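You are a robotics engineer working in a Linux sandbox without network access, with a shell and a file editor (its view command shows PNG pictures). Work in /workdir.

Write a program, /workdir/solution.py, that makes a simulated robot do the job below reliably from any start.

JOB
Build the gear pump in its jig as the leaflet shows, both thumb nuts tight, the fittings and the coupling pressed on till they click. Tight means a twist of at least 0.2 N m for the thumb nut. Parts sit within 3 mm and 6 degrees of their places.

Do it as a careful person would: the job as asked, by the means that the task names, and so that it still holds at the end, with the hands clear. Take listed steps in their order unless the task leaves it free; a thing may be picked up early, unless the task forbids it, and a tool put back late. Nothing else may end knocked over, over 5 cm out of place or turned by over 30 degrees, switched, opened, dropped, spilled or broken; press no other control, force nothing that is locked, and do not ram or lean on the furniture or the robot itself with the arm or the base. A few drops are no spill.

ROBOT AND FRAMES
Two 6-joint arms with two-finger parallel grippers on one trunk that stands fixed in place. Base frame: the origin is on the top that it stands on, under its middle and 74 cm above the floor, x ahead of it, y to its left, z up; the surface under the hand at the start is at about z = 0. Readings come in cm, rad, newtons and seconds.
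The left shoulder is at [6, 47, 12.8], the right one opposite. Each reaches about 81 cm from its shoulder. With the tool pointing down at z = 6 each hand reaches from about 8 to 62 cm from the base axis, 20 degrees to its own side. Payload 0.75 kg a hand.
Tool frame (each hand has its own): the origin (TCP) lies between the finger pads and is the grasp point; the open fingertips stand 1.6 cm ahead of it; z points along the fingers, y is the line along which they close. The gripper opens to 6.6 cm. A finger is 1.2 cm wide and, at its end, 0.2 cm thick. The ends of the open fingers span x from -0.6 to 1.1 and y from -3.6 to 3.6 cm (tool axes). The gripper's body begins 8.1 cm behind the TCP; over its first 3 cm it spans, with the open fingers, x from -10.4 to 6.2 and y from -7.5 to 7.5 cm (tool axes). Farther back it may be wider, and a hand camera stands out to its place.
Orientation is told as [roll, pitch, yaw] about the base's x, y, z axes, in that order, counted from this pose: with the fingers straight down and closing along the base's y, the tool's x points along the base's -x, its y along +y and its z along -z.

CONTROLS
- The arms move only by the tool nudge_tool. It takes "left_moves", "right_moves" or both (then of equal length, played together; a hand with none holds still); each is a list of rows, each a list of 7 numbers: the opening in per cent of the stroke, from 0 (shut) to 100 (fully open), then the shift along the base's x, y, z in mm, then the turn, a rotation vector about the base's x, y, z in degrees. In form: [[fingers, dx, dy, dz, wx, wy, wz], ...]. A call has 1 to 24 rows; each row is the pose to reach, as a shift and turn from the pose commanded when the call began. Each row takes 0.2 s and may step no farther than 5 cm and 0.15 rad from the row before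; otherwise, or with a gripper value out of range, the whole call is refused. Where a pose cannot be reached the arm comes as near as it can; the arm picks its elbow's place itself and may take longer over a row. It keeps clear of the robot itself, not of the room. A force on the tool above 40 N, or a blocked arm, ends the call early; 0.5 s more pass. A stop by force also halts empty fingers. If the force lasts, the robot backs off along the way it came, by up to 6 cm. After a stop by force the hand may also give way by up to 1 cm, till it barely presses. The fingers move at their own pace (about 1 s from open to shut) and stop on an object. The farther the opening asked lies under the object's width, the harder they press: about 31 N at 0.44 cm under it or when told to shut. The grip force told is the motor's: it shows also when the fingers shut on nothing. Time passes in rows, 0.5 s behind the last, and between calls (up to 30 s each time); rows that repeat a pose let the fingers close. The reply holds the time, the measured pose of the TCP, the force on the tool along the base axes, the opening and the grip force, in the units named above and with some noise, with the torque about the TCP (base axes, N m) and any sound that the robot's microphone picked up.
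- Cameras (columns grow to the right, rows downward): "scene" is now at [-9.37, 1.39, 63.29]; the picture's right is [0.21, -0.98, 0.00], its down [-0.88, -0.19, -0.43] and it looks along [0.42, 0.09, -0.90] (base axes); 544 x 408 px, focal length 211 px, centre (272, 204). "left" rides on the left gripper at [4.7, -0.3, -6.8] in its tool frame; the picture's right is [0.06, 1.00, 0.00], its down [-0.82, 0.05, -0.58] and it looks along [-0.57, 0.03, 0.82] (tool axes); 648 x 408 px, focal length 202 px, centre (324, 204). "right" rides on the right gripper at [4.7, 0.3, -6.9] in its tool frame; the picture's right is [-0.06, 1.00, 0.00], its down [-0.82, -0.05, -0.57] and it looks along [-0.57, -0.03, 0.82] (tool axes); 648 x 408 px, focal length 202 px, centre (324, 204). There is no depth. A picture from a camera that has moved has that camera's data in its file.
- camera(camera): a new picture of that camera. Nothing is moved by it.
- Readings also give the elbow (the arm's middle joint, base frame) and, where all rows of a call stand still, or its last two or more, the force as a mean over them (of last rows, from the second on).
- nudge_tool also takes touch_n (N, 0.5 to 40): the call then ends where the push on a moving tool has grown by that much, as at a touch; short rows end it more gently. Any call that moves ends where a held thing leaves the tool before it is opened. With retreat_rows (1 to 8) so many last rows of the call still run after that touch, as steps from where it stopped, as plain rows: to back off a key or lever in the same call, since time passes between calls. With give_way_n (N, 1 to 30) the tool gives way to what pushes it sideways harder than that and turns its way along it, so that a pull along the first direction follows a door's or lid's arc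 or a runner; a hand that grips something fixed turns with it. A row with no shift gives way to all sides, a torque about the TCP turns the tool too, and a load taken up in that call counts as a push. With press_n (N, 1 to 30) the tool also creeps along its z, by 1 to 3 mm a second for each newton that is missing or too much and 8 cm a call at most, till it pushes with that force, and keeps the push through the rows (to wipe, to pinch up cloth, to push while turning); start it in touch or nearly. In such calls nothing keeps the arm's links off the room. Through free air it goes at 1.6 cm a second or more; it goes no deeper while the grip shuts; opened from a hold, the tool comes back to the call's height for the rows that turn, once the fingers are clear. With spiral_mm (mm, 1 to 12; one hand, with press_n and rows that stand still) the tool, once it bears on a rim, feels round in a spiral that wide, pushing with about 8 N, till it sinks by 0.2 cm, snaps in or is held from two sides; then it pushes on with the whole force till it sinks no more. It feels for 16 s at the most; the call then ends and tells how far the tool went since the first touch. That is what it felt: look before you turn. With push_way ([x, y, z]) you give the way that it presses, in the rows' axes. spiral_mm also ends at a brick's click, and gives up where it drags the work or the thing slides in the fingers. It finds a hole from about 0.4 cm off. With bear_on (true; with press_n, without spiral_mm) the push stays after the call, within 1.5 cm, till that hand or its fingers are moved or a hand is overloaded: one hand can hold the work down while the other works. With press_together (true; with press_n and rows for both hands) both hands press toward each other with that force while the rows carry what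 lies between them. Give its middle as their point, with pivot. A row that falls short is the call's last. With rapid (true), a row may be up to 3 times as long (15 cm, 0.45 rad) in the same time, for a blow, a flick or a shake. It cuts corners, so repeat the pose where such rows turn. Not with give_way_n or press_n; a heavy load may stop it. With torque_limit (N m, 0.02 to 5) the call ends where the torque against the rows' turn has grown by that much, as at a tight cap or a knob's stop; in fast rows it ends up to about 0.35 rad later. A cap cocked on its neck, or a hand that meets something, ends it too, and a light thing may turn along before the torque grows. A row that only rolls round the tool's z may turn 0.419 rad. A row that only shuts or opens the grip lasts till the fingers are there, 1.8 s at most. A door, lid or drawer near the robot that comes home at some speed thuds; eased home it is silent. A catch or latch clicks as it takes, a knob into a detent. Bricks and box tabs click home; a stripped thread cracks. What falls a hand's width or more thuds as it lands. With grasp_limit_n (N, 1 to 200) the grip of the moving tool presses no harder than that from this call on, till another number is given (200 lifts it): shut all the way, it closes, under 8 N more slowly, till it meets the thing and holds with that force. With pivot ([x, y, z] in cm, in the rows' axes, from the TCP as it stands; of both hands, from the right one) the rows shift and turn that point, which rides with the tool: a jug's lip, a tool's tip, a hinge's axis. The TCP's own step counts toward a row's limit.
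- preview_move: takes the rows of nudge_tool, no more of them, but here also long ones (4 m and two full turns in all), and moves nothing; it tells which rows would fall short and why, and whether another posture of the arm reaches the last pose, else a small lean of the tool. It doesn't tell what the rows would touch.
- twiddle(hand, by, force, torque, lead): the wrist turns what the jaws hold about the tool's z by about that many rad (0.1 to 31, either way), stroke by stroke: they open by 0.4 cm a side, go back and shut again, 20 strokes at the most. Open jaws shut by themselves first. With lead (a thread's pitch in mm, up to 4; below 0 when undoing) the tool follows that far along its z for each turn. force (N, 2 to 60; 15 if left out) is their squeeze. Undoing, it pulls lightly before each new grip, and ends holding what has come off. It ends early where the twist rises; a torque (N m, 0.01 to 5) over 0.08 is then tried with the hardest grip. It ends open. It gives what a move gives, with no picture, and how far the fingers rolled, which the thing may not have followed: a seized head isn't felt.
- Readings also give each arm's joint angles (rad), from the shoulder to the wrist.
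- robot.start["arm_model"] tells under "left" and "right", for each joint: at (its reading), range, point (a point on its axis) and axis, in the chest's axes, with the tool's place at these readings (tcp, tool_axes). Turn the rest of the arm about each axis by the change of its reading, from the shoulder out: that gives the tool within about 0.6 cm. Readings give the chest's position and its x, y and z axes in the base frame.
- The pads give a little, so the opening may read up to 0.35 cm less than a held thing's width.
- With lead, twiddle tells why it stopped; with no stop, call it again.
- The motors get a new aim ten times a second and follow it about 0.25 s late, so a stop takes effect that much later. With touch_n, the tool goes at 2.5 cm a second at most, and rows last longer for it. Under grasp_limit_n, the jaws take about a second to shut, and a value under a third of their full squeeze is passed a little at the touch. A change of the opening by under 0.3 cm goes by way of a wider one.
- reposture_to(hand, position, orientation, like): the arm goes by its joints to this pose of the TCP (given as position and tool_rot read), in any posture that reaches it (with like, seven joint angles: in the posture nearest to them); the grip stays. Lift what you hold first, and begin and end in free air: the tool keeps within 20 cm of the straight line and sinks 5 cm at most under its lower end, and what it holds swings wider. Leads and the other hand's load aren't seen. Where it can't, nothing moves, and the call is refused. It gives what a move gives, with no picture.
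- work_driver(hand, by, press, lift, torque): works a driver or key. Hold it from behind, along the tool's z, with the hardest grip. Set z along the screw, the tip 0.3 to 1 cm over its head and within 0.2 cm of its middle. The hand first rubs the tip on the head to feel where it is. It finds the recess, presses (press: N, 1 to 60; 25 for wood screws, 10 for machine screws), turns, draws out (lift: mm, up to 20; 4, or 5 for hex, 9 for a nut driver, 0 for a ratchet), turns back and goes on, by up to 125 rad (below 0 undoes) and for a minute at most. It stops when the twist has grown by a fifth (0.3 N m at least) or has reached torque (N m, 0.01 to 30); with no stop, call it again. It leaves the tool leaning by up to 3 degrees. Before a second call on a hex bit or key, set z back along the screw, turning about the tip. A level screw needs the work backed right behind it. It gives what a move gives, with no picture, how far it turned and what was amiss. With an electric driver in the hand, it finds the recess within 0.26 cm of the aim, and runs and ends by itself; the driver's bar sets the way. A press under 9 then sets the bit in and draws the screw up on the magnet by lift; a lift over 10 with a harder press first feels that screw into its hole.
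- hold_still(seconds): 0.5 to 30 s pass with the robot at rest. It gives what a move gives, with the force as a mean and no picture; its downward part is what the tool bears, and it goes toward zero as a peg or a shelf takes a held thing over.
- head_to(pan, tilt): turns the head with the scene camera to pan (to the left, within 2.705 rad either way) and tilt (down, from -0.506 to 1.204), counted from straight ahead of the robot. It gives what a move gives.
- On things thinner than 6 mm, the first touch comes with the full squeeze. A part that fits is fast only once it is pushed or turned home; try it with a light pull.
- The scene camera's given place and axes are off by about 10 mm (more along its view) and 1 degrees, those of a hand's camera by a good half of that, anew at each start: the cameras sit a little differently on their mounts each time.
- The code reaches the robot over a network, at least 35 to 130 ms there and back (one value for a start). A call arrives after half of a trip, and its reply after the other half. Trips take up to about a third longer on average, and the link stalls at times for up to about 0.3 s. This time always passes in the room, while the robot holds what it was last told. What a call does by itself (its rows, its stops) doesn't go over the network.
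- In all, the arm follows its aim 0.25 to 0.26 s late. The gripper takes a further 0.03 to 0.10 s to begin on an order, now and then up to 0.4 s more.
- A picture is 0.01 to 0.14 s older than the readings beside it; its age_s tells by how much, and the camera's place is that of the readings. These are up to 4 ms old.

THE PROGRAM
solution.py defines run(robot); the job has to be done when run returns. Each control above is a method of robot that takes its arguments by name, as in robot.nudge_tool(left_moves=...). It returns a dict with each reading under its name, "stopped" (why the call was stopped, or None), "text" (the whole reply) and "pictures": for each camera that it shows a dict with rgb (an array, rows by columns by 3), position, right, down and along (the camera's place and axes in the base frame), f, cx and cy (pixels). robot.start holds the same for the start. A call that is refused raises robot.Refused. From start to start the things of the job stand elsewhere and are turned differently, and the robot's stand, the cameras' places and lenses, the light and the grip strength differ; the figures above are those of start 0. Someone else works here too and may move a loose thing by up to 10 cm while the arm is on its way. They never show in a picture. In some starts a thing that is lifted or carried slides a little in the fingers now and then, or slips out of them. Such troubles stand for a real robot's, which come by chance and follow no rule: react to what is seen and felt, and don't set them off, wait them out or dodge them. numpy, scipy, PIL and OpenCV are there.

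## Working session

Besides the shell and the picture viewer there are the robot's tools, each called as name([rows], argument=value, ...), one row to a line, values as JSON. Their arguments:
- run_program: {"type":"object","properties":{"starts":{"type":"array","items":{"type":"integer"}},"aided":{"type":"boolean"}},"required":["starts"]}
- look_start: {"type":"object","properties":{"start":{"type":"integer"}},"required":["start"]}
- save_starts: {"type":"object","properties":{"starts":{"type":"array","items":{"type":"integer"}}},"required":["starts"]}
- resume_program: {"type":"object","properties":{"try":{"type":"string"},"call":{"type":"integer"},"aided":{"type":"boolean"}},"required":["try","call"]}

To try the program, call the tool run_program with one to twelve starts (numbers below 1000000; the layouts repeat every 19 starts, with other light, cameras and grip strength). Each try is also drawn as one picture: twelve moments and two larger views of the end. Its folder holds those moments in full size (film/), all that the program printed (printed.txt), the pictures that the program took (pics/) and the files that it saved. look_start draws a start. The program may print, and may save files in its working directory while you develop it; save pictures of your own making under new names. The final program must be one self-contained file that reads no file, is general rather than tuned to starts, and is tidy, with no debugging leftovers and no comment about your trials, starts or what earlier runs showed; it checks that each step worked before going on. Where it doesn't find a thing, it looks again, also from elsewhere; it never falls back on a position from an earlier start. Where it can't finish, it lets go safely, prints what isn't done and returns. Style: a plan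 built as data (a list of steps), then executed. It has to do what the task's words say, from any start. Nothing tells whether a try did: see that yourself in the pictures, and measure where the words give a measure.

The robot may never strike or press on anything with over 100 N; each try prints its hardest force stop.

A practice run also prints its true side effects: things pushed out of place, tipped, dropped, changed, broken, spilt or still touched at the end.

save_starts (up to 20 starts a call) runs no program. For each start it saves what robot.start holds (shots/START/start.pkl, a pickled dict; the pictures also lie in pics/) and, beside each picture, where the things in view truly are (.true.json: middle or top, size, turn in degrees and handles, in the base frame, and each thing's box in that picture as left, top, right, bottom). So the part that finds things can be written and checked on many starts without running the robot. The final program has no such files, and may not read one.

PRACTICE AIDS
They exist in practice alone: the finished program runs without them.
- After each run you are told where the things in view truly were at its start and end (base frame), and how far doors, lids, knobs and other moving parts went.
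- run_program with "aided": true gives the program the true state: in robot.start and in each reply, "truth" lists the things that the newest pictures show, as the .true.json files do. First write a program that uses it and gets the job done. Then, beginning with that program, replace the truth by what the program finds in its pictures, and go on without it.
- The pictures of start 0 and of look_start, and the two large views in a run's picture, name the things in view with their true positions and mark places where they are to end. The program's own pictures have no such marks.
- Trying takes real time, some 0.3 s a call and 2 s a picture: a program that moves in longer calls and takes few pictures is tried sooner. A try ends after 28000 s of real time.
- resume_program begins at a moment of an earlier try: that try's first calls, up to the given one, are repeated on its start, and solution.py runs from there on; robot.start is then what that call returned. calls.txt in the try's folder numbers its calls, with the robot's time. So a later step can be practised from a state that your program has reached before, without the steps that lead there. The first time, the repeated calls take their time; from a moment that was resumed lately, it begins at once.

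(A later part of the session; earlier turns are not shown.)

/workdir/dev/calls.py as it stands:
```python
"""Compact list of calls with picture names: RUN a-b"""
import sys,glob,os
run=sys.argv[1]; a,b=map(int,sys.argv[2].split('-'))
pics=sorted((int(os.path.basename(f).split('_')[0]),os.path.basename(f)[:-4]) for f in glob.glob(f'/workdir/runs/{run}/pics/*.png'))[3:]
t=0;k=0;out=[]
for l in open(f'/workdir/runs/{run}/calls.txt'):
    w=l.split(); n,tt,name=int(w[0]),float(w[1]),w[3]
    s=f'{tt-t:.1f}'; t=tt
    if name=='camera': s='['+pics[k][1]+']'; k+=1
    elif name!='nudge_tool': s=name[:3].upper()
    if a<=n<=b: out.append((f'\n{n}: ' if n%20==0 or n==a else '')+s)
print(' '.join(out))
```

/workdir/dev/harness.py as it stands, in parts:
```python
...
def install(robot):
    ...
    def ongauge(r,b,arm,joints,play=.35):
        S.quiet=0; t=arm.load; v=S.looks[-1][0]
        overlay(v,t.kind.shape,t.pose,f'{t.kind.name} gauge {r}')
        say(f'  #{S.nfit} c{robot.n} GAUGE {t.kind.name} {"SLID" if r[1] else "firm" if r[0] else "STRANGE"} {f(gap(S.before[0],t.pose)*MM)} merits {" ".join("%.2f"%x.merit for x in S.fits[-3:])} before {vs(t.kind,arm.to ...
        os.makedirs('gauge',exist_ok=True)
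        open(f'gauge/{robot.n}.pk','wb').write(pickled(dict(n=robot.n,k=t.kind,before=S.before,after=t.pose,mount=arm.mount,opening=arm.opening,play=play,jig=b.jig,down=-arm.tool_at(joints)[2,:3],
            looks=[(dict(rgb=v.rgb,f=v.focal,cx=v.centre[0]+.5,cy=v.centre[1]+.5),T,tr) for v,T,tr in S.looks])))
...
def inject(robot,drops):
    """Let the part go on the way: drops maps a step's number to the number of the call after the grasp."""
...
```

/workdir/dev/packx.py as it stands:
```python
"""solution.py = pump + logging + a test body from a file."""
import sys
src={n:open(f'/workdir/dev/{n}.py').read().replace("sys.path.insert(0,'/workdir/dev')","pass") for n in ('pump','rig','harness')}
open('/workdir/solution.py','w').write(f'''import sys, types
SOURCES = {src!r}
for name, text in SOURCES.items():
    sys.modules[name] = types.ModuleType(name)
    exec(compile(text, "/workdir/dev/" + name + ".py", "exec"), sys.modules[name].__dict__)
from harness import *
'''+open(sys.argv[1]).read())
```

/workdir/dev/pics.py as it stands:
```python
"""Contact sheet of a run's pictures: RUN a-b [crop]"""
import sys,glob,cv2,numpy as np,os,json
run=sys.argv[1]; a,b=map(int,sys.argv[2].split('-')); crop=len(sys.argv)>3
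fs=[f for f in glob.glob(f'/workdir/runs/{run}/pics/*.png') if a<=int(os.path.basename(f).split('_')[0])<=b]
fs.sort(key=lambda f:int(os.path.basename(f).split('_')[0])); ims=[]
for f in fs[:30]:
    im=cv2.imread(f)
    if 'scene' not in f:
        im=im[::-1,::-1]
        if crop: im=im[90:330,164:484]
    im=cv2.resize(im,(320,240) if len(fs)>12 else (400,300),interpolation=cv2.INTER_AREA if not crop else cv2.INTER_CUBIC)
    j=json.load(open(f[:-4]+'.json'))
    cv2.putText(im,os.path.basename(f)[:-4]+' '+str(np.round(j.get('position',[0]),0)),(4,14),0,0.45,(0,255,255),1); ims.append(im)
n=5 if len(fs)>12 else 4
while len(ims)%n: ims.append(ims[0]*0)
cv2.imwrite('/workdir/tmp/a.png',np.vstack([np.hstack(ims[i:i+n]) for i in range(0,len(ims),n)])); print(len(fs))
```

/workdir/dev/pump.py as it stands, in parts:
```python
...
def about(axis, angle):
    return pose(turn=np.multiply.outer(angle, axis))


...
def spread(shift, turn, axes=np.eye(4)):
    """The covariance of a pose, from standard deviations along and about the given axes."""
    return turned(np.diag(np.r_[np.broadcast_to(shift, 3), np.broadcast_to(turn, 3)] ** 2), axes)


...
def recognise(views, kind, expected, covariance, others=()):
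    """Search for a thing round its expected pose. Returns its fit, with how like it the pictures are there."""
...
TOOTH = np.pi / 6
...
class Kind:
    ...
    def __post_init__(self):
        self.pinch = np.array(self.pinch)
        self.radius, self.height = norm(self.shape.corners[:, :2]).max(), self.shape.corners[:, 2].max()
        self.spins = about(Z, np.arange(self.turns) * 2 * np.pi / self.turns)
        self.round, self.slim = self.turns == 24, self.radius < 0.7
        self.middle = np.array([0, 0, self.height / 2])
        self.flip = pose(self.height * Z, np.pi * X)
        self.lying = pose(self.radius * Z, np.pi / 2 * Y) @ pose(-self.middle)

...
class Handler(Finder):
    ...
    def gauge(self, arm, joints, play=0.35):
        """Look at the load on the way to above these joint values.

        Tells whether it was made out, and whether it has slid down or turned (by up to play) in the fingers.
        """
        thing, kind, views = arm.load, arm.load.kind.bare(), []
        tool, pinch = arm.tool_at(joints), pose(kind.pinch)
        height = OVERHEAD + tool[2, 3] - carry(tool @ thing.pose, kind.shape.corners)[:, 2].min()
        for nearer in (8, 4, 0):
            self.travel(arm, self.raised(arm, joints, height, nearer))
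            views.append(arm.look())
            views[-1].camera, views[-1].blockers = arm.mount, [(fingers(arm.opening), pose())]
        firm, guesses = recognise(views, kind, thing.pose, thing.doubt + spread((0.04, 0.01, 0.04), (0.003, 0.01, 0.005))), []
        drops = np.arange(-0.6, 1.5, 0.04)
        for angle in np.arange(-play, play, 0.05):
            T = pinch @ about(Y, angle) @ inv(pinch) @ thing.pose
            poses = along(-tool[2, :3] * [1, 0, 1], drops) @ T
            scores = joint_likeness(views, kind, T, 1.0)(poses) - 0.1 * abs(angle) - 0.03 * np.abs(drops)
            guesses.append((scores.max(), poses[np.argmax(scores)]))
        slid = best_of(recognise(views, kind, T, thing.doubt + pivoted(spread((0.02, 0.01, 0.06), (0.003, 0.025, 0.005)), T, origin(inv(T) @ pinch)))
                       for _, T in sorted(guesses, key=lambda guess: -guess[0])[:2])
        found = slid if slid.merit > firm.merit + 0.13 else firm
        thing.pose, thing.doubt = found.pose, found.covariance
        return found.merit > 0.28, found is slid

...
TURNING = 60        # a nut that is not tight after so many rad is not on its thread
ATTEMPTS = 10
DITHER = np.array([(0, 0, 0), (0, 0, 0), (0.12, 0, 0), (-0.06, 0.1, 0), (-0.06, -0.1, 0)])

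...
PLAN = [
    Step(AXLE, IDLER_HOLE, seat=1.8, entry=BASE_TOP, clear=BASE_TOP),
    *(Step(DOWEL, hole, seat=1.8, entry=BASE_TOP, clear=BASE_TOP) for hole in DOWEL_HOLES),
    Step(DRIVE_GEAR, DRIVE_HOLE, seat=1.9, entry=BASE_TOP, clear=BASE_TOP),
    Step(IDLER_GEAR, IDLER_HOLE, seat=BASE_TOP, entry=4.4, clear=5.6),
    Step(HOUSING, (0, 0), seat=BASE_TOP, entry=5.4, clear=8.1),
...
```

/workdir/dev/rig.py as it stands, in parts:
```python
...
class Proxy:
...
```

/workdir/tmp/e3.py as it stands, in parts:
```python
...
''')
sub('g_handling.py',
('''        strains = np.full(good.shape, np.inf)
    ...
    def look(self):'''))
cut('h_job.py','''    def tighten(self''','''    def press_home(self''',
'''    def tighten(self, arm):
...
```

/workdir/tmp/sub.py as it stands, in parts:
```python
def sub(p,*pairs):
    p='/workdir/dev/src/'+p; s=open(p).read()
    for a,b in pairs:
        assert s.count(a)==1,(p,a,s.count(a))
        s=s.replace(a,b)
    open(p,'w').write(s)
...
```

```bash
cd /workdir; ./py dev/calls.py 048_start118 160-640
```

```text
160: [189_right] 0.9 1.0 0.9 1.0 1.0 1.3 0.9 1.2 1.6 [199_right] 3.0 [202_right] 1.7 1.1 [205_right] 1.6 1.0 1.4 0.9 
180: 1.3 1.4 1.9 1.3 1.8 REP 5.0 [218_right] 3.0 [220_right] 5.4 [222_right] 15.6 1.0 [226_right] 1.4 [228_right] 1.9 [230_right] 5.4 
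200: [232_right] 1.2 [234_right] 1.7 [236_right] 10.7 3.3 [240_right] 5.4 2.5 [243_right] 1.8 [245_right] 17.0 [248_right] 1.4 1.0 [251_right] 1.9 1.4 
220: 1.3 1.4 4.0 [257_right] 1.2 [259_right] 1.4 [261_right] 1.8 1.4 0.9 1.0 0.9 1.0 0.9 1.0 1.1 1.8 12.0 1.7 
240: [275_right] 1.6 1.1 [278_right] 1.5 1.3 1.4 1.3 1.6 6.0 2.2 [287_right] 2.7 [289_right] 5.4 [291_right] 15.5 5.4 1.2 [296_left] 
260: 5.2 5.4 2.2 [300_right] 3.8 [302_right] 2.3 [304_right] 2.2 [307_right] 1.6 [309_right] 8.5 5.3 1.0 [313_left] 2.0 [315_left] 5.4 1.1 
280: [318_left] 14.0 4.5 [322_left] 5.4 0.9 [325_left] 4.2 [327_left] 12.7 5.4 [331_left] 3.9 [333_left] 2.2 [335_left] 2.2 [337_left] 2.8 [339_left] 
300: 3.6 [341_left] 2.2 [343_left] 2.1 [345_left] 3.2 [347_left] 3.2 5.4 3.5 [352_right] 4.0 [354_right] 2.4 [356_right] 1.8 [358_right] 2.0 [360_right] 
320: 1.2 [362_right] 2.6 [364_right] 3.0 HEA [367_scene] 23.7 0.9 [370_left] 3.4 [372_left] 3.6 [374_left] 18.1 0.7 [378_left] 1.5 1.0 [381_left] 
340: 1.8 1.0 1.0 1.3 1.0 1.3 1.4 5.4 1.9 [391_left] 1.2 [393_left] 1.4 [395_left] 1.9 1.4 0.9 1.0 0.9 1.0 
360: 0.9 1.0 0.9 2.0 1.8 10.3 4.3 [410_right] 1.3 1.3 [413_right] 1.7 1.0 1.3 1.4 1.3 5.4 1.2 [421_right] 5.4 
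380: [423_right] 5.2 [425_right] 2.1 0.9 0.8 0.7 1.2 1.7 REP 3.4 [435_right] 4.9 5.4 1.2 [439_left] 5.4 1.5 [442_left] 3.8 
400: [444_left] 12.6 [446_left] 2.2 [448_left] 4.4 5.4 [452_right] 5.6 0.8 [455_right] 2.2 [457_right] 3.0 [459_right] 10.9 4.8 [462_left] 2.2 [464_left] 
420: 4.8 [466_left] 18.6 5.4 2.5 [471_right] 1.5 0.9 [474_right] 1.6 1.0 1.3 1.4 1.3 2.2 [481_right] 1.1 [483_right] 1.3 [485_right] 
440: 1.7 1.4 0.9 1.0 0.9 1.0 1.0 0.9 1.2 1.7 10.9 1.9 [499_right] 1.6 0.9 [502_right] 1.5 0.9 1.3 1.2 
460: 1.3 5.5 0.9 [510_right] 1.2 [512_right] 1.3 [514_right] 2.0 1.3 1.0 0.9 1.0 0.9 1.0 1.1 1.8 5.6 0.9 [526_right] 
480: 1.6 1.0 [529_right] 1.5 1.3 1.4 1.3 2.1 [535_right] 1.1 [537_right] 1.3 [539_right] 1.8 1.1 [543_right] 1.4 0.9 [546_right] 1.0 
500: 0.9 1.0 1.0 0.9 1.4 0.9 1.0 0.9 1.0 1.1 1.8 [559_right] 2.7 [561_right] 1.8 1.0 [564_right] 1.3 0.9 1.4 
520: 1.4 1.3 3.2 [571_right] 1.6 [573_right] 1.4 [575_right] 1.7 1.2 [578_right] 1.4 0.9 1.4 0.9 [583_right] 1.0 0.9 1.0 0.9 
540: 1.0 1.0 1.3 1.4 0.9 1.0 1.0 0.9 1.2 1.5 [599_right] 4.2 5.4 1.0 [603_left] 1.6 0.9 [606_left] 1.3 0.9 
560: 1.0 1.3 1.1 1.3 1.4 3.4 [615_left] 1.4 [617_left] 4.5 [619_left] 1.8 1.1 [622_left] 1.4 0.9 1.0 1.3 1.4 0.9 
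580: 1.4 0.9 1.0 0.9 1.0 [634_left] 1.0 1.0 0.9 0.9 1.0 1.0 0.9 1.0 1.3 1.4 1.3 1.0 0.9 1.4 
600: 1.9 2.2 [652_left] 1.4 [654_left] 4.6 [656_left] 2.3 1.2 [659_left] 1.4 1.0 0.9 1.0 0.9 1.0 1.3 1.5 1.4 [669_left] 
620: 1.0 1.0 0.9 1.4 1.3 1.4 1.3 1.0 1.0 1.9 1.4 [681_left] 5.7 3.9 [685_left] 1.6 1.0 [688_left] 1.3 0.9 
640: 1.4
```

```bash
cd /workdir; ./py dev/pics.py 048_start118 202-291 crop; cp tmp/a.png tmp/b2.png; ./py dev/pics.py 048_start118 370-474 crop; cp tmp/a.png tmp/b3.png
```

```text
24
28
```

View /workdir/tmp/b2.png

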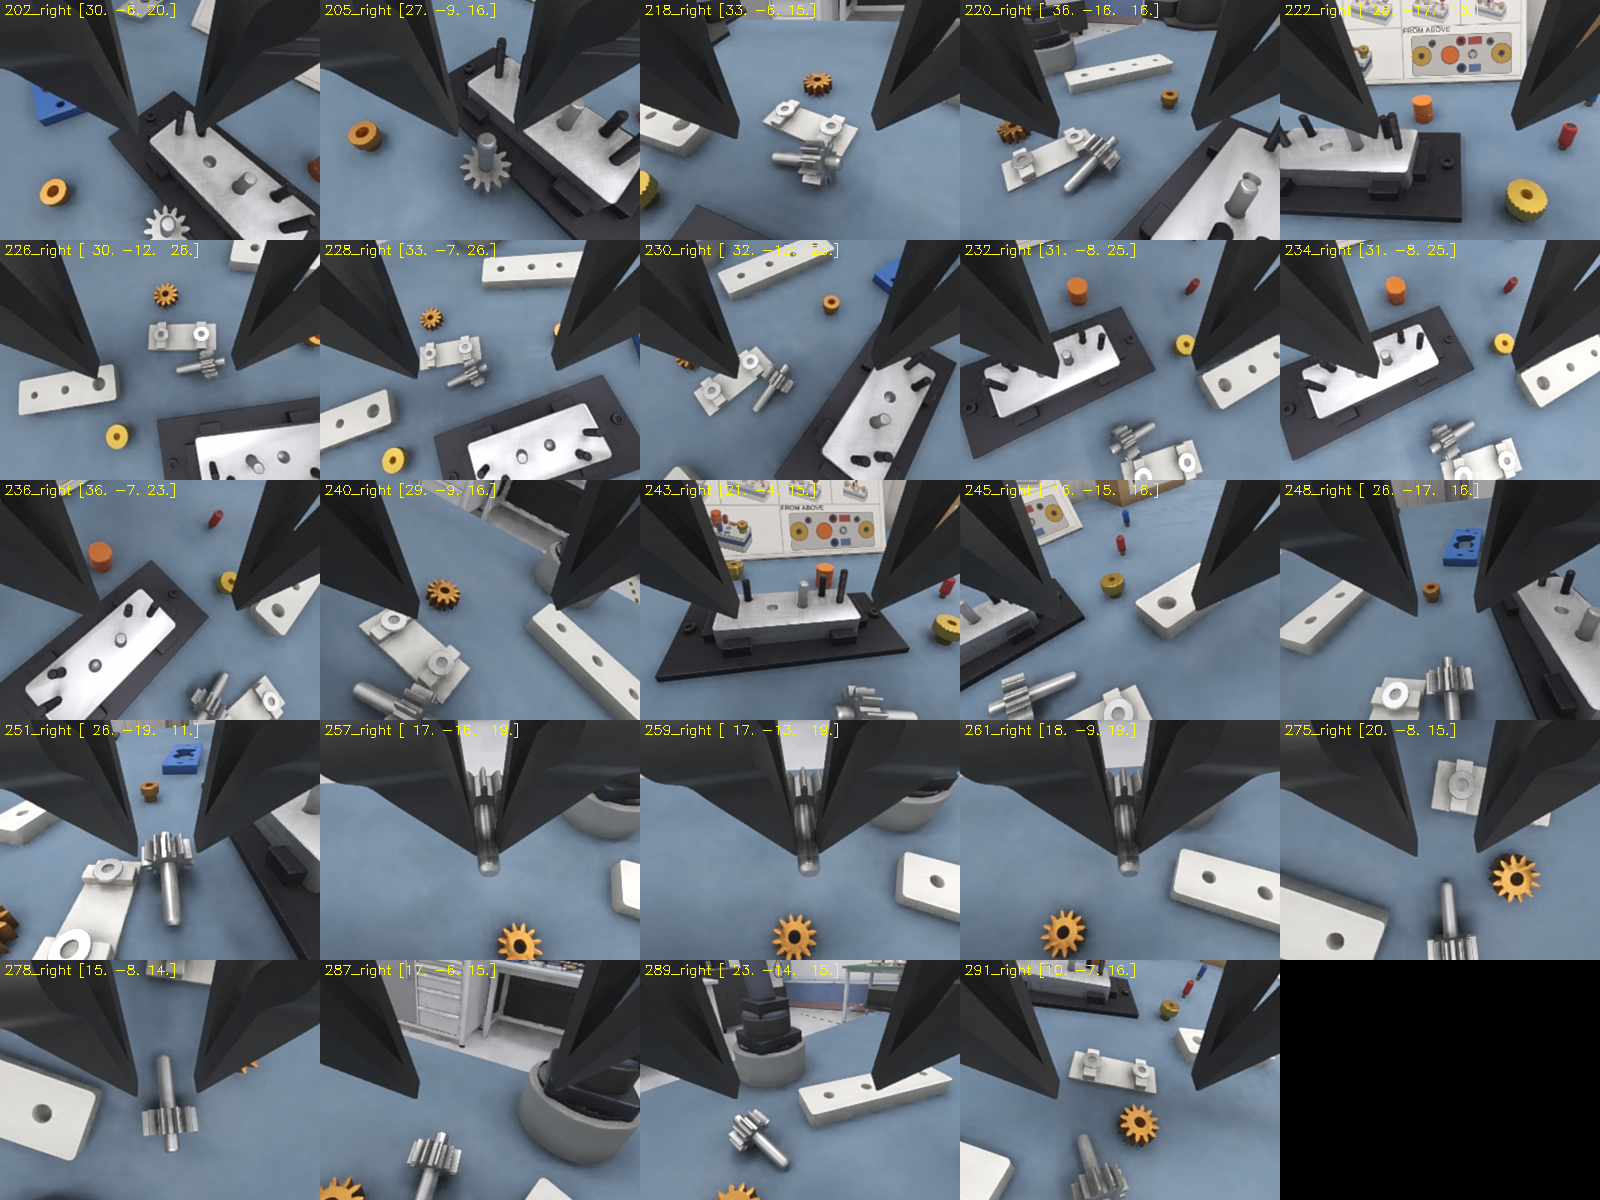

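View /workdir/tmp/b3.png

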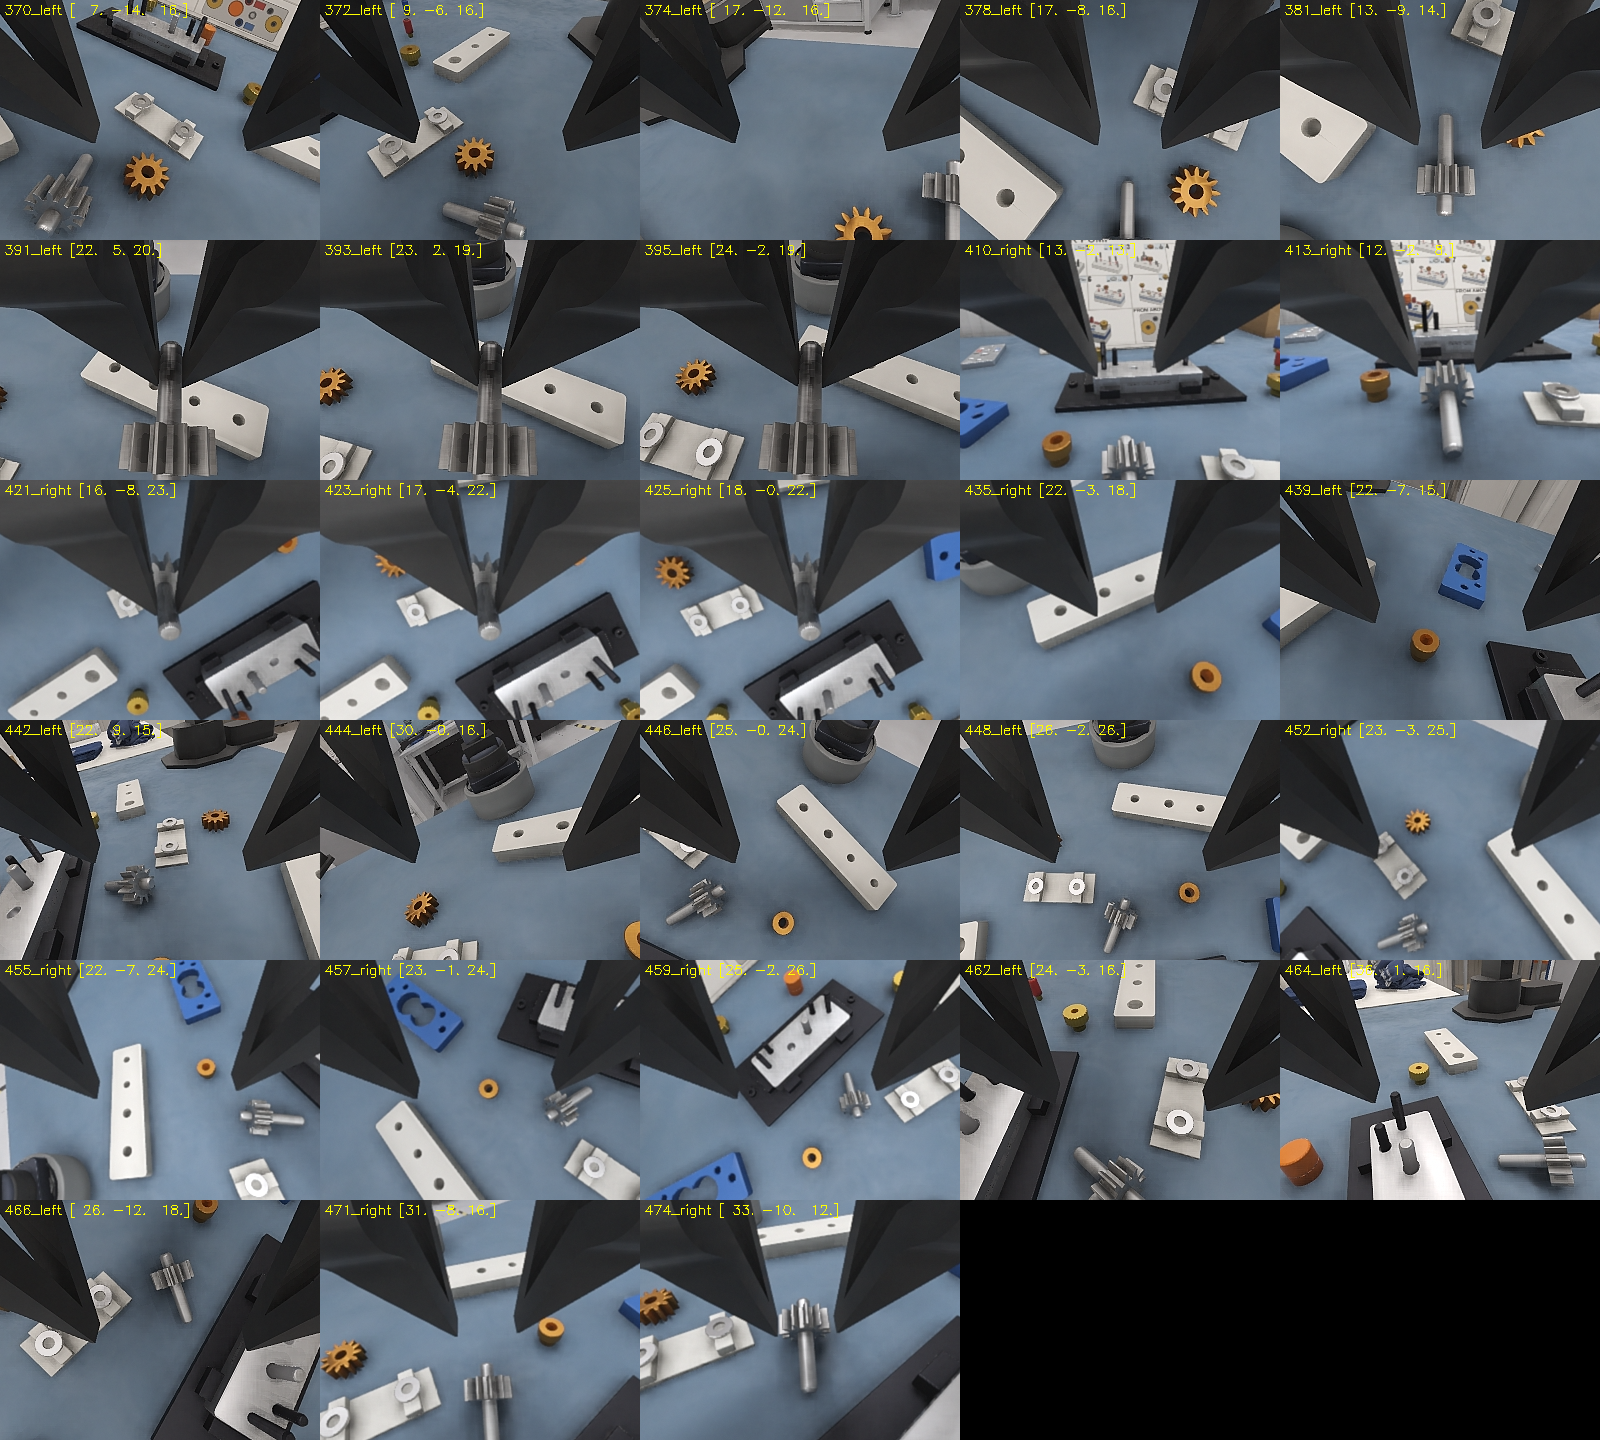

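```bash
cd /workdir/tmp; cat > e.py <<'E'
from sub import *
sub('c_parts.py',
("""        self.round, self.slim = self.turns == 24, self.radius < 0.7
""","""        self.phases = about(Z, TOOTH * np.arange(4 if self.turns == 12 else 1) / 4)     # how a gear's teeth may stand
        self.round, self.slim = self.turns == 24, self.radius < 0.7
"""))
sub('g_handling.py',
("""        firm, guesses = recognise(views, kind, thing.pose, thing.doubt + spread((0.04, 0.01, 0.04), (0.003, 0.01, 0.005))), []
        drops = np.arange(-0.6, 1.5, 0.04)
""","""        firm, *rolled = (recognise(views, kind, T, thing.doubt + spread((0.04, 0.01, 0.04), (0.003, 0.01, 0.005))) for T in thing.pose @ kind.phases)
        drops, guesses = np.arange(-0.6, 1.5, 0.04), []
"""),
("""        found = slid if slid.merit > firm.merit + 0.13 else firm
""","""        found = max([firm, slid, *rolled], key=lambda found: found.merit + 0.13 * (found is firm))
"""))
sub('h_job.py',("ATTEMPTS = 10\n","ATTEMPTS = 25       # for one part; each stage of taking up one that has fallen counts\n"))
E
../py e.py; cd ..; ./py dev/build.py; diff solution.py dev/pump.py
cat > tmp/testC.py <<'E'
def run(robot):
    robot=rig.Proxy(robot); install(robot); inject(robot,{3:1})
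    del pump.PLAN[5:]
    pump.run(robot)
E
sed -i 's/for x in S.fits\[-3:\])} before/for x in S.fits[-6:])} before/' dev/harness.py
./py dev/packx.py tmp/testC.py
```

```text
673a674
>         self.phases = about(Z, TOOTH * np.arange(4 if self.turns == 12 else 1) / 4)     # how a gear's teeth may stand
1663,1664c1664,1665
<         firm, guesses = recognise(views, kind, thing.pose, thing.doubt + spread((0.04, 0.01, 0.04), (0.003, 0.01, 0.005))), []
<         drops = np.arange(-0.6, 1.5, 0.04)
---
>         firm, *rolled = (recognise(views, kind, T, thing.doubt + spread((0.04, 0.01, 0.04), (0.003, 0.01, 0.005))) for T in thing.pose @ kind.phases)
>         drops, guesses = np.arange(-0.6, 1.5, 0.04), []
1672c1673
<         found = slid if slid.merit > firm.merit + 0.13 else firm
---
>         found = max([firm, slid, *rolled], key=lambda found: found.merit + 0.13 * (found is firm))
1728c1729
< ATTEMPTS = 10
---
> ATTEMPTS = 25       # for one part; each stage of taking up one that has fallen counts
```

run_program(starts=[120,118,106,115], aided=true)

```text
start 120: the program ran to its end; ended at 801 s after 339 calls; force stops 0; side effects: none; picture: runs/049_start120/film.png
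truly, at the start (base frame, cm): idler axle middle [43.6, 6.9, 1.9], turned 132.0 degrees; drive gear middle [11.5, 27.6, 3.1], turned -46.0 degrees; idler gear middle [49.5, 7.1, 0.7], turned -12.0 degrees; gear housing middle [26.3, 15.8, 0.8], turned -62.0 degrees; pump cover middle [45.3, 24.3, 0.6], turned -118.0 degrees; flanged bush middle [35.7, -22.9, 1.0], turned -143.0 degrees; small washer middle [23.7, -13.5, 1.4], turned -64.0 degrees; inlet fitting middle [41.8, -30.2, 1.6], turned -107.0 degrees; outlet fitting middle [26.6, -2.9, 1.6], turned 11.0 degrees; thumb nut middle [43.6, -36.3, 1.2], turned 123.0 degrees; thumb nut middle [49.4, -21.6, 1.2], turned -65.0 degrees; drive coupling middle [48.9, -15.9, 1.5], turned -95.0 degrees; pump base middle [36.5, -6.0, 3.8], turned -90.0 degrees; ribbed rest middle [22.5, -11.2, 0.6], turned -64.0 degrees; fitting block middle [26.0, -28.5, 0.9], turned -90.0 degrees; shaft block middle [16.2, 14.7, 0.9], turned -88.0 degrees
truly, at the end (base frame, cm): drive gear middle [19.7, 19.9, 1.5], turned 24.0 degrees; idler gear middle [49.5, 7.1, 0.7], turned -12.0 degrees; gear housing middle [26.3, 15.8, 0.8], turned -63.0 degrees; pump cover middle [45.3, 24.3, 0.6], turned -118.0 degrees; flanged bush middle [35.7, -22.9, 1.0], turned -143.0 degrees; small washer middle [21.4, -8.8, 1.4], turned -64.0 degrees; inlet fitting middle [41.8, -30.2, 1.6], turned -107.0 degrees; outlet fitting middle [26.6, -2.9, 1.6], turned 11.0 degrees; thumb nut middle [43.6, -36.3, 1.2], turned 123.0 degrees; thumb nut middle [49.4, -21.6, 1.2], turned -65.0 degrees; drive coupling middle [48.9, -15.9, 1.5], turned -95.0 degrees; ribbed rest middle [22.5, -11.2, 0.6], turned -64.0 degrees; shaft block middle [16.1, 15.1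, 0.9], turned -88.0 degrees; fitting block middle [26.0, -28.5, 0.9], turned -90.0 degrees
Fitting the drive gear: the drive gear has left the fingers.
Fitting the drive gear: the right arm was stopped on its way.
Fitting the drive gear: the right arm was stopped on its way.
Fitting the drive gear: the right arm was stopped on its way.
Fitting the drive gear: the right arm was stopped on its way.
Fitting the drive gear: the right arm was stopped on its way.
Fitting the drive gear: the right arm was stopped on its way.
Fitting the drive gear: the right arm was stopped on its way.
Fitting the drive gear: the right arm was stopped on its way.
Fitting the drive gear: the right arm was stopped on its way.
Fitting the drive gear: the right arm was stopped on its way.
Fitting the drive gear: the right arm was stopped on its way.
Fitting the drive gear: the right arm was stopped on its way.
Fitting the drive gear: the right arm was stopped on its way.
Fitting the drive gear: the right arm was stopped on its way.
Fitting the drive gear: the right arm was stopped on its way.
Fitting the drive gear: the right arm was stopped on its way.
Fitting the drive gear: the right arm was stopped on its way.
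Fitting the drive gear: the right arm was stopped on its way.
Fitting the drive gear: the right arm was stopped on its way.
Fitting the drive gear: the right arm was stopped on its way.
Fitting the drive gear: the right arm was stopped on its way.
Fitting the drive gear: the right arm was stopped on its way.
Fitting the drive gear: the right arm was stopped on its way.
Fitting the drive gear: the right arm was stopped on its way.
Stopped: the drive gear could not be fitted. Not fitted: drive gear, idler gear.

start 118: the program ran to its end; ended at 1083 s after 543 calls; force stops 0; side effects: none; picture: runs/049_start118/film.png
truly, at the start (base frame, cm): idler axle middle [45.0, -3.2, 1.9], turned 16.0 degrees; drive gear middle [30.1, -5.7, 3.1], turned -9.0 degrees; idler gear middle [15.1, -13.2, 0.7], turned -171.0 degrees; gear housing middle [31.3, 17.1, 0.8], turned -106.0 degrees; pump cover middle [54.3, 24.8, 0.6], turned 17.0 degrees; flanged bush middle [24.9, 3.0, 1.0], turned 44.0 degrees; small washer middle [21.9, -9.6, 1.4], turned -101.0 degrees; small washer middle [20.9, -14.7, 1.4], turned -101.0 degrees; inlet fitting middle [48.5, -34.5, 1.6], turned -124.0 degrees; outlet fitting middle [39.9, -27.6, 1.6], turned -29.0 degrees; thumb nut middle [32.6, -21.6, 1.2], turned 59.0 degrees; thumb nut middle [48.6, 0.7, 1.2], turned -98.0 degrees; drive coupling middle [45.1, -12.2, 1.5], turned -151.0 degrees; pump base middle [36.5, -6.0, 3.8], turned -90.0 degrees; shaft block middle [14.0, 5.1, 0.9], turned -113.0 degrees; ribbed rest middle [21.4, -12.1, 0.6], turned -101.0 degrees
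truly, at the end (base frame, cm): drive gear middle [36.5, -4.4, 5.0], turned 180.0 degrees; idler gear middle [36.6, -7.4, 3.7], turned -104.0 degrees; gear housing middle [31.3, 17.1, 0.8], turned -106.0 degrees; pump cover middle [54.3, 24.8, 0.6], turned 17.0 degrees; flanged bush middle [24.9, 3.0, 1.0], turned 44.0 degrees; small washer middle [21.9, -9.6, 1.4], turned -101.0 degrees; small washer middle [20.9, -14.7, 1.4], turned -101.0 degrees; inlet fitting middle [48.5, -34.5, 1.6], turned -124.0 degrees; thumb nut middle [32.6, -21.6, 1.2], turned 59.0 degrees; thumb nut middle [48.6, 0.7, 1.2], turned -98.0 degrees; drive coupling middle [45.1, -12.2, 1.5], turned -151.0 degrees; fitting block middle [26.0, -28.5, 0.9], turned -90.0 degrees; pump carton middle [65.5, -51.0, 5.5], turned -95.0 degrees; ribbed rest middle [21.4, -12.1, 0.6], turned -101.0 degrees
Fitting the drive gear: the drive gear has left the fingers.
Fitting the drive gear: the drive gear was missed by the fingers.
Fitting the drive gear: the drive gear has left the fingers.
Fitting the drive gear: the drive gear is not where it was.
The pump is built.

start 106: the program ran to its end; ended at 877 s after 494 calls; force stops 0; side effects: none; picture: runs/049_start106/film.png
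truly, at the start (base frame, cm): dowel middle [23.4, 20.9, 2.3], turned -85.0 degrees; dowel middle [23.7, 16.9, 2.3], turned -85.0 degrees; idler axle middle [23.7, 31.2, 1.9], turned 77.0 degrees; drive gear middle [14.7, 17.3, 3.1], turned 17.0 degrees; idler gear middle [26.8, 1.4, 0.7], turned -51.0 degrees; gear housing middle [37.9, 33.5, 0.8], turned -123.0 degrees; pump cover middle [48.5, 1.4, 0.6], turned 101.0 degrees; flanged bush middle [19.3, 1.6, 1.0], turned -15.0 degrees; small washer middle [26.8, -8.0, 1.4], turned -81.0 degrees; small washer middle [27.6, -13.1, 1.4], turned -81.0 degrees; inlet fitting middle [48.3, -25.4, 1.6], turned 135.0 degrees; outlet fitting middle [36.3, -23.2, 1.6], turned 47.0 degrees; thumb nut middle [42.7, -17.1, 1.2], turned -31.0 degrees; thumb nut middle [50.5, -13.6, 1.2], turned 127.0 degrees; drive coupling middle [35.7, -37.8, 1.5], turned -19.0 degrees; shaft block middle [23.9, 14.4, 0.9], turned -85.0 degrees
truly, at the end (base frame, cm): drive gear middle [36.4, -4.5, 5.0], turned -179.0 degrees; idler gear middle [36.5, -7.5, 3.7], turned -46.0 degrees; gear housing middle [37.9, 33.5, 0.8], turned -123.0 degrees; pump cover middle [48.5, 1.4, 0.6], turned 101.0 degrees; flanged bush middle [19.3, 1.6, 1.0], turned -15.0 degrees; small washer middle [26.8, -8.0, 1.4], turned -81.0 degrees; small washer middle [27.6, -13.1, 1.4], turned -81.0 degrees; inlet fitting middle [48.3, -25.4, 1.6], turned 135.0 degrees; outlet fitting middle [36.3, -23.2, 1.6], turned 47.0 degrees; thumb nut middle [42.7, -17.1, 1.2], turned -31.0 degrees; thumb nut middle [50.5, -13.6, 1.2], turned 127.0 degrees; drive coupling middle [35.7, -37.8, 1.5], turned -19.0 degrees; fitting block middle [26.0, -28.5, 0.9], turned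 -90.0 degrees; pump carton middle [65.5, -51.0, 5.5], turned -95.0 degrees; shaft block middle [23.6, 14.8, 0.9], turned -84.0 degrees; ribbed rest middle [27.2, -10.6, 0.6], turned -81.0 degrees
Fitting the drive gear: the drive gear has left the fingers.
Fitting the drive gear: the drive gear has left the fingers.
The pump is built.

start 115: the program ran to its end; ended at 512 s after 313 calls; force stops 0; side effects: none; picture: runs/049_start115/film.png
truly, at the start (base frame, cm): dowel middle [21.8, 31.3, 2.3], turned -79.0 degrees; dowel middle [22.6, 27.3, 2.3], turned -79.0 degrees; idler axle middle [11.6, -1.2, 1.9], turned 83.0 degrees; drive gear middle [24.5, 41.2, 3.1], turned 176.0 degrees; idler gear middle [44.5, 33.7, 0.7], turned 118.0 degrees; gear housing middle [3.5, 16.1, 0.8], turned -135.0 degrees; pump cover middle [38.4, 19.7, 0.6], turned -92.0 degrees; flanged bush middle [30.9, 16.3, 1.0], turned -149.0 degrees; small washer middle [20.4, 0.6, 1.4], turned -84.0 degrees; small washer middle [20.9, -4.6, 1.4], turned -84.0 degrees; inlet fitting middle [17.5, 10.9, 1.6], turned -36.0 degrees; outlet fitting middle [13.7, 2.3, 1.6], turned 150.0 degrees; thumb nut middle [42.7, -18.7, 1.2], turned -67.0 degrees; thumb nut middle [28.6, -32.9, 1.2], turned -136.0 degrees; drive coupling middle [17.8, -37.6, 1.5], turned -44.0 degrees; pump base middle [31.5, -1.0, 3.8], turned -90.0 degrees
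truly, at the end (base frame, cm): dowel middle [33.1, -4.9, 3.6], turned 60.0 degrees; dowel middle [33.1, 2.9, 3.6], turned -75.0 degrees; idler axle middle [31.5, -2.4, 3.7], turned 115.0 degrees; drive gear middle [31.5, 0.5, 5.0], turned 120.0 degrees; idler gear middle [31.5, -2.4, 3.7], turned 45.0 degrees; gear housing middle [3.5, 16.1, 0.8], turned -135.0 degrees; pump cover middle [38.4, 19.7, 0.6], turned -92.0 degrees; flanged bush middle [30.9, 16.3, 1.0], turned -149.0 degrees; small washer middle [20.4, 0.6, 1.4], turned -84.0 degrees; small washer middle [20.9, -4.6, 1.4], turned -84.0 degrees; inlet fitting middle [17.5, 10.9, 1.6], turned -36.0 degrees; outlet fitting middle [13.7, 2.3, 1.6], turned 150.0 degrees; thumb nut middle [42.7, -18.7, 1.2], turned -67.0 degrees; thumb nut middle [28.6, -32.9, 1.2], turned -136.0 degrees; drive coupling middle [17.8, -37.6, 1.5], turned -44.0 degrees; shaft block middle [23.0, 24.9, 0.9], turned -79.0 degrees
Fitting the drive gear: the drive gear has left the fingers.
The pump is built.
```

```bash
cd /workdir; awk '/== c.* 3 drive gear/,0' runs/049_start120/dbg.txt | grep -v "fit jig" | cut -c1-260 | head -70
```

```text
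== c179 3 drive gear t 305 cpu 43 21:03
  hold drive gear [12.0 27.6 -0.1] -> [36.6 -4.9 1.9] left 1.0 leans 15 15 yaws 73 119
  #47 c181 measure drive gear [-0.0 -0.2 -1.1 -0.0 -0.0 0.1] n161 merit 1.32 err [4.5 3.7 -1.7] tilt 0/0
  #48 c181 measure drive gear [-0.0 -0.2 -1.1 -0.0 -0.0 -9.9] n161 merit 1.33 err [4.5 3.7 -1.7] tilt 0/0
  #49 c181 measure drive gear [-0.0 -0.2 -1.0 -0.0 -0.0 10.1] n159 merit 1.33 err [4.5 3.7 -1.6] tilt 0/0
  hold drive gear [12.0 27.5 -0.2] -> [36.6 -4.9 1.9] left 1.1 leans 15 15 yaws 74 119
  #50 c184 measure drive gear [-0.1 -0.6 0.2 -0.1 -0.1 -0.0] n161 merit 1.27 err [4.3 3.1 -1.5] tilt 0/0
  c185 settle [0.4 0.1 -6.8 -0.3 -0.2 -0.3]
  c186 lower [-0.4 0.6 -0.3 -0.1 0.0 -0.4] z 4.42 F [-1.0 0.7 6.2] w 2.79
  c187 shut -> 0.89 33.4N
INJECTED c189 drop of drive gear at [27.97, 8.15, 16.37]
  c190 ! {'stopped': 'slip'}
TROUBLE c190 the drive gear has left the fingers
== c190 recover t 321 cpu 44 21:03
  #53 c201 INSPECT drive gear at [28.0 7.1 13.7] -> [28.2 5.8 10.7] merit 0.14 sup 0.19 n174 err [82.7 -125.4 120.3] tilt 22/107 cpu 54
  c218 stands housing [26.7 15.5 -0.0] merit 1.43 err [3.1 1.5 -0.9] tilt 0/0
  c218 stands shaft block [16.4 15.0 -0.1] merit 1.54 err [2.3 3.3 -0.8] tilt 0/0
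  c218 stands outlet fitting [26.7 -3.3 -0.0] merit 1.29 err [0.3 0.7 -0.6] tilt 0/0
  c218 stands drive gear [19.6 18.3 0.1] merit 0.39 err [-1.8 -12.0 17.3] tilt 0/107
  #56 c225 INSPECT drive gear at [20.0 18.5 0.0] -> [20.8 16.9 2.3] merit 0.75 sup 0.80 n205 err [3.2 2.7 -1.5] tilt 107/107 cpu 69
  #59 c233 INSPECT drive gear at [36.7 0.6 0.0] -> [36.2 -1.4 4.2] merit 0.41 sup 0.17 n403 err [158.5 -237.1 37.3] tilt 71/107 cpu 105
  c272 stands leaflet [55.7 -7.5 0.0] merit 1.26 true ?
  c272 stands housing [26.7 15.5 -0.1] merit 1.38 err [3.1 1.7 -1.2] tilt 0/0
  c272 stands shaft block [16.5 15.0 0.1] merit 1.53 true ?
  c272 stands fitting block [25.7 -28.8 0.1] merit 1.54 err [-3.3 1.3 0.6] tilt 0/0
  c272 stands cover [45.9 23.8 -0.0] merit 1.41 err [5.0 -1.1 -0.1] tilt 0/0
  c272 stands ribbed rest [22.5 -11.4 -0.1] merit 1.17 true ?
  c272 stands thumb nut [43.3 -37.0 -0.1] merit 1.40 err [-4.1 -2.2 -0.5] tilt 0/0
  c272 stands thumb nut [49.3 -22.2 0.0] merit 1.25 err [-1.3 -1.7 0.2] tilt 0/0
  c272 stands coupling [49.0 -16.6 0.0] merit 1.46 err [0.1 -2.4 0.3] tilt 0/0
  c272 stands bush [35.5 -23.4 0.2] merit 1.39 err [-2.5 -0.7 1.6] tilt 0/0
  c272 stands idler gear [49.8 6.5 0.0] merit 0.78 err [2.8 -1.9 0.3] tilt 0/0
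  c272 stands inlet fitting [41.6 -30.7 0.0] merit 1.17 err [-3.1 -1.1 -0.2] tilt 0/0
  c272 stands outlet fitting [26.7 -3.2 -0.0] merit 1.29 err [-0.0 1.3 -0.6] tilt 0/0
  c272 stands washer [23.6 -13.8 1.2] merit 0.90 err [-1.9 1.7 -0.4] tilt 0/0
  c272 stands washer [21.4 -9.1 1.2] merit 0.89 err [-0.7 1.7 -0.2] tilt 0/0
  c272 stands drive gear [20.2 18.5 0.2] merit 0.46 err [4.4 -9.8 17.7] tilt 0/107
  #63 c279 INSPECT drive gear at [20.0 18.8 0.0] -> [20.8 16.9 2.4] merit 0.87 sup 0.75 n342 err [3.6 2.7 -0.3] tilt 108/107 cpu 129
  #66 c289 INSPECT drive gear at [-5.8 -5.2 0.0] -> [-6.2 -2.3 6.1] merit 0.39 sup 0.22 n194 err [-267.8 -228.2 18.2] tilt 155/107 cpu 135
  hold drive gear [20.8 16.9 2.4] -> [12.9 -2.0 1.7] left 39.9 leans 20 15 yaws 103 0
  c290 ! {'right hand out of reach, approached as far as the arm can': "row 3 (row 3: the arm would meet the robot's body; short by 1.8 cm and 0.017 rad)"}
TROUBLE c290 the right arm was stopped on its way
== c290 recover t 623 cpu 140 21:09
  hold drive gear [20.8 16.9 2.4] -> [24.0 2.0 0.0] left 58.6 leans 60 52 yaws 126 -150
  c292 ! {'right hand out of reach, approached as far as the arm can': "row 3 (row 3: the arm would meet the robot's body; short by 4.4 cm and 0.07 rad)"}
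TROUBLE c292 the right arm was stopped on its way
== c292 recover t 631 cpu 146 21:09
  hold drive gear [20.8 16.9 2.4] -> [12.9 -2.0 1.7] left 40.0 leans 20 15 yaws 103 0
  c294 ! {'right hand out of reach, approached as far as the arm can': "row 2 (row 2: the arm would meet the robot's body; short by 2.1 cm and 0.035 rad)"}
TROUBLE c294 the right arm was stopped on its way
== c294 recover t 638 cpu 151 21:09
  hold drive gear [20.8 16.9 2.4] -> [24.0 2.0 0.0] left 62.7 leans 60 52 yaws 126 -150
  c296 ! {'right hand out of reach, approached as far as the arm can': "row 2 (row 2: the arm would meet the robot's body; short by 1.8 cm and 0.017 rad)"}
TROUBLE c296 the right arm was stopped on its way
== c296 recover t 646 cpu 157 21:10
  hold drive gear [20.8 16.9 2.4] -> [27.1 2.0 1.7] left 40.1 leans 13 17 yaws -78 2
  c298 ! {'right hand out of reach, approached as far as the arm can': "row 2 (row 2: the arm would meet the robot's body; short by 4.1 cm and 0.052 rad)"}
TROUBLE c298 the right arm was stopped on its way
== c298 recover t 654 cpu 163 21:10
  hold drive gear [20.8 16.9 2.4] -> [12.9 -2.0 1.7] left 40.2 leans 20 15 yaws 103 0
  c300 ! {'right hand out of reach, approached as far as the arm can': "row 2 (row 2: the arm would meet the robot's body; short by 4.1 cm and 0.052 rad)"}
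TROUBLE c300 the right arm was stopped on its way
== c300 recover t 661 cpu 168 21:10
  hold drive gear [20.8 16.9 2.4] -> [24.0 2.0 0.0] left 59.5 leans 60 52 yaws 126 -150
  c302 ! {'right hand out of reach, approached as far as the arm can': "row 2 (row 2: the arm would meet the robot's body; short by 4.0 cm and 0.052 rad)"}
TROUBLE c302 the right arm was stopped on its way
== c302 recover t 669 cpu 174 21:10
  hold drive gear [20.8 16.9 2.4] -> [27.1 2.0 1.7] left 40.2 leans 13 17 yaws 102 -178
  c304 ! {'right hand out of reach, approached as far as the arm can': "row 1 (row 1: the arm would meet the robot's body; short by 4.1 cm and 0.052 rad)"}
TROUBLE c304 the right arm was stopped on its way
```

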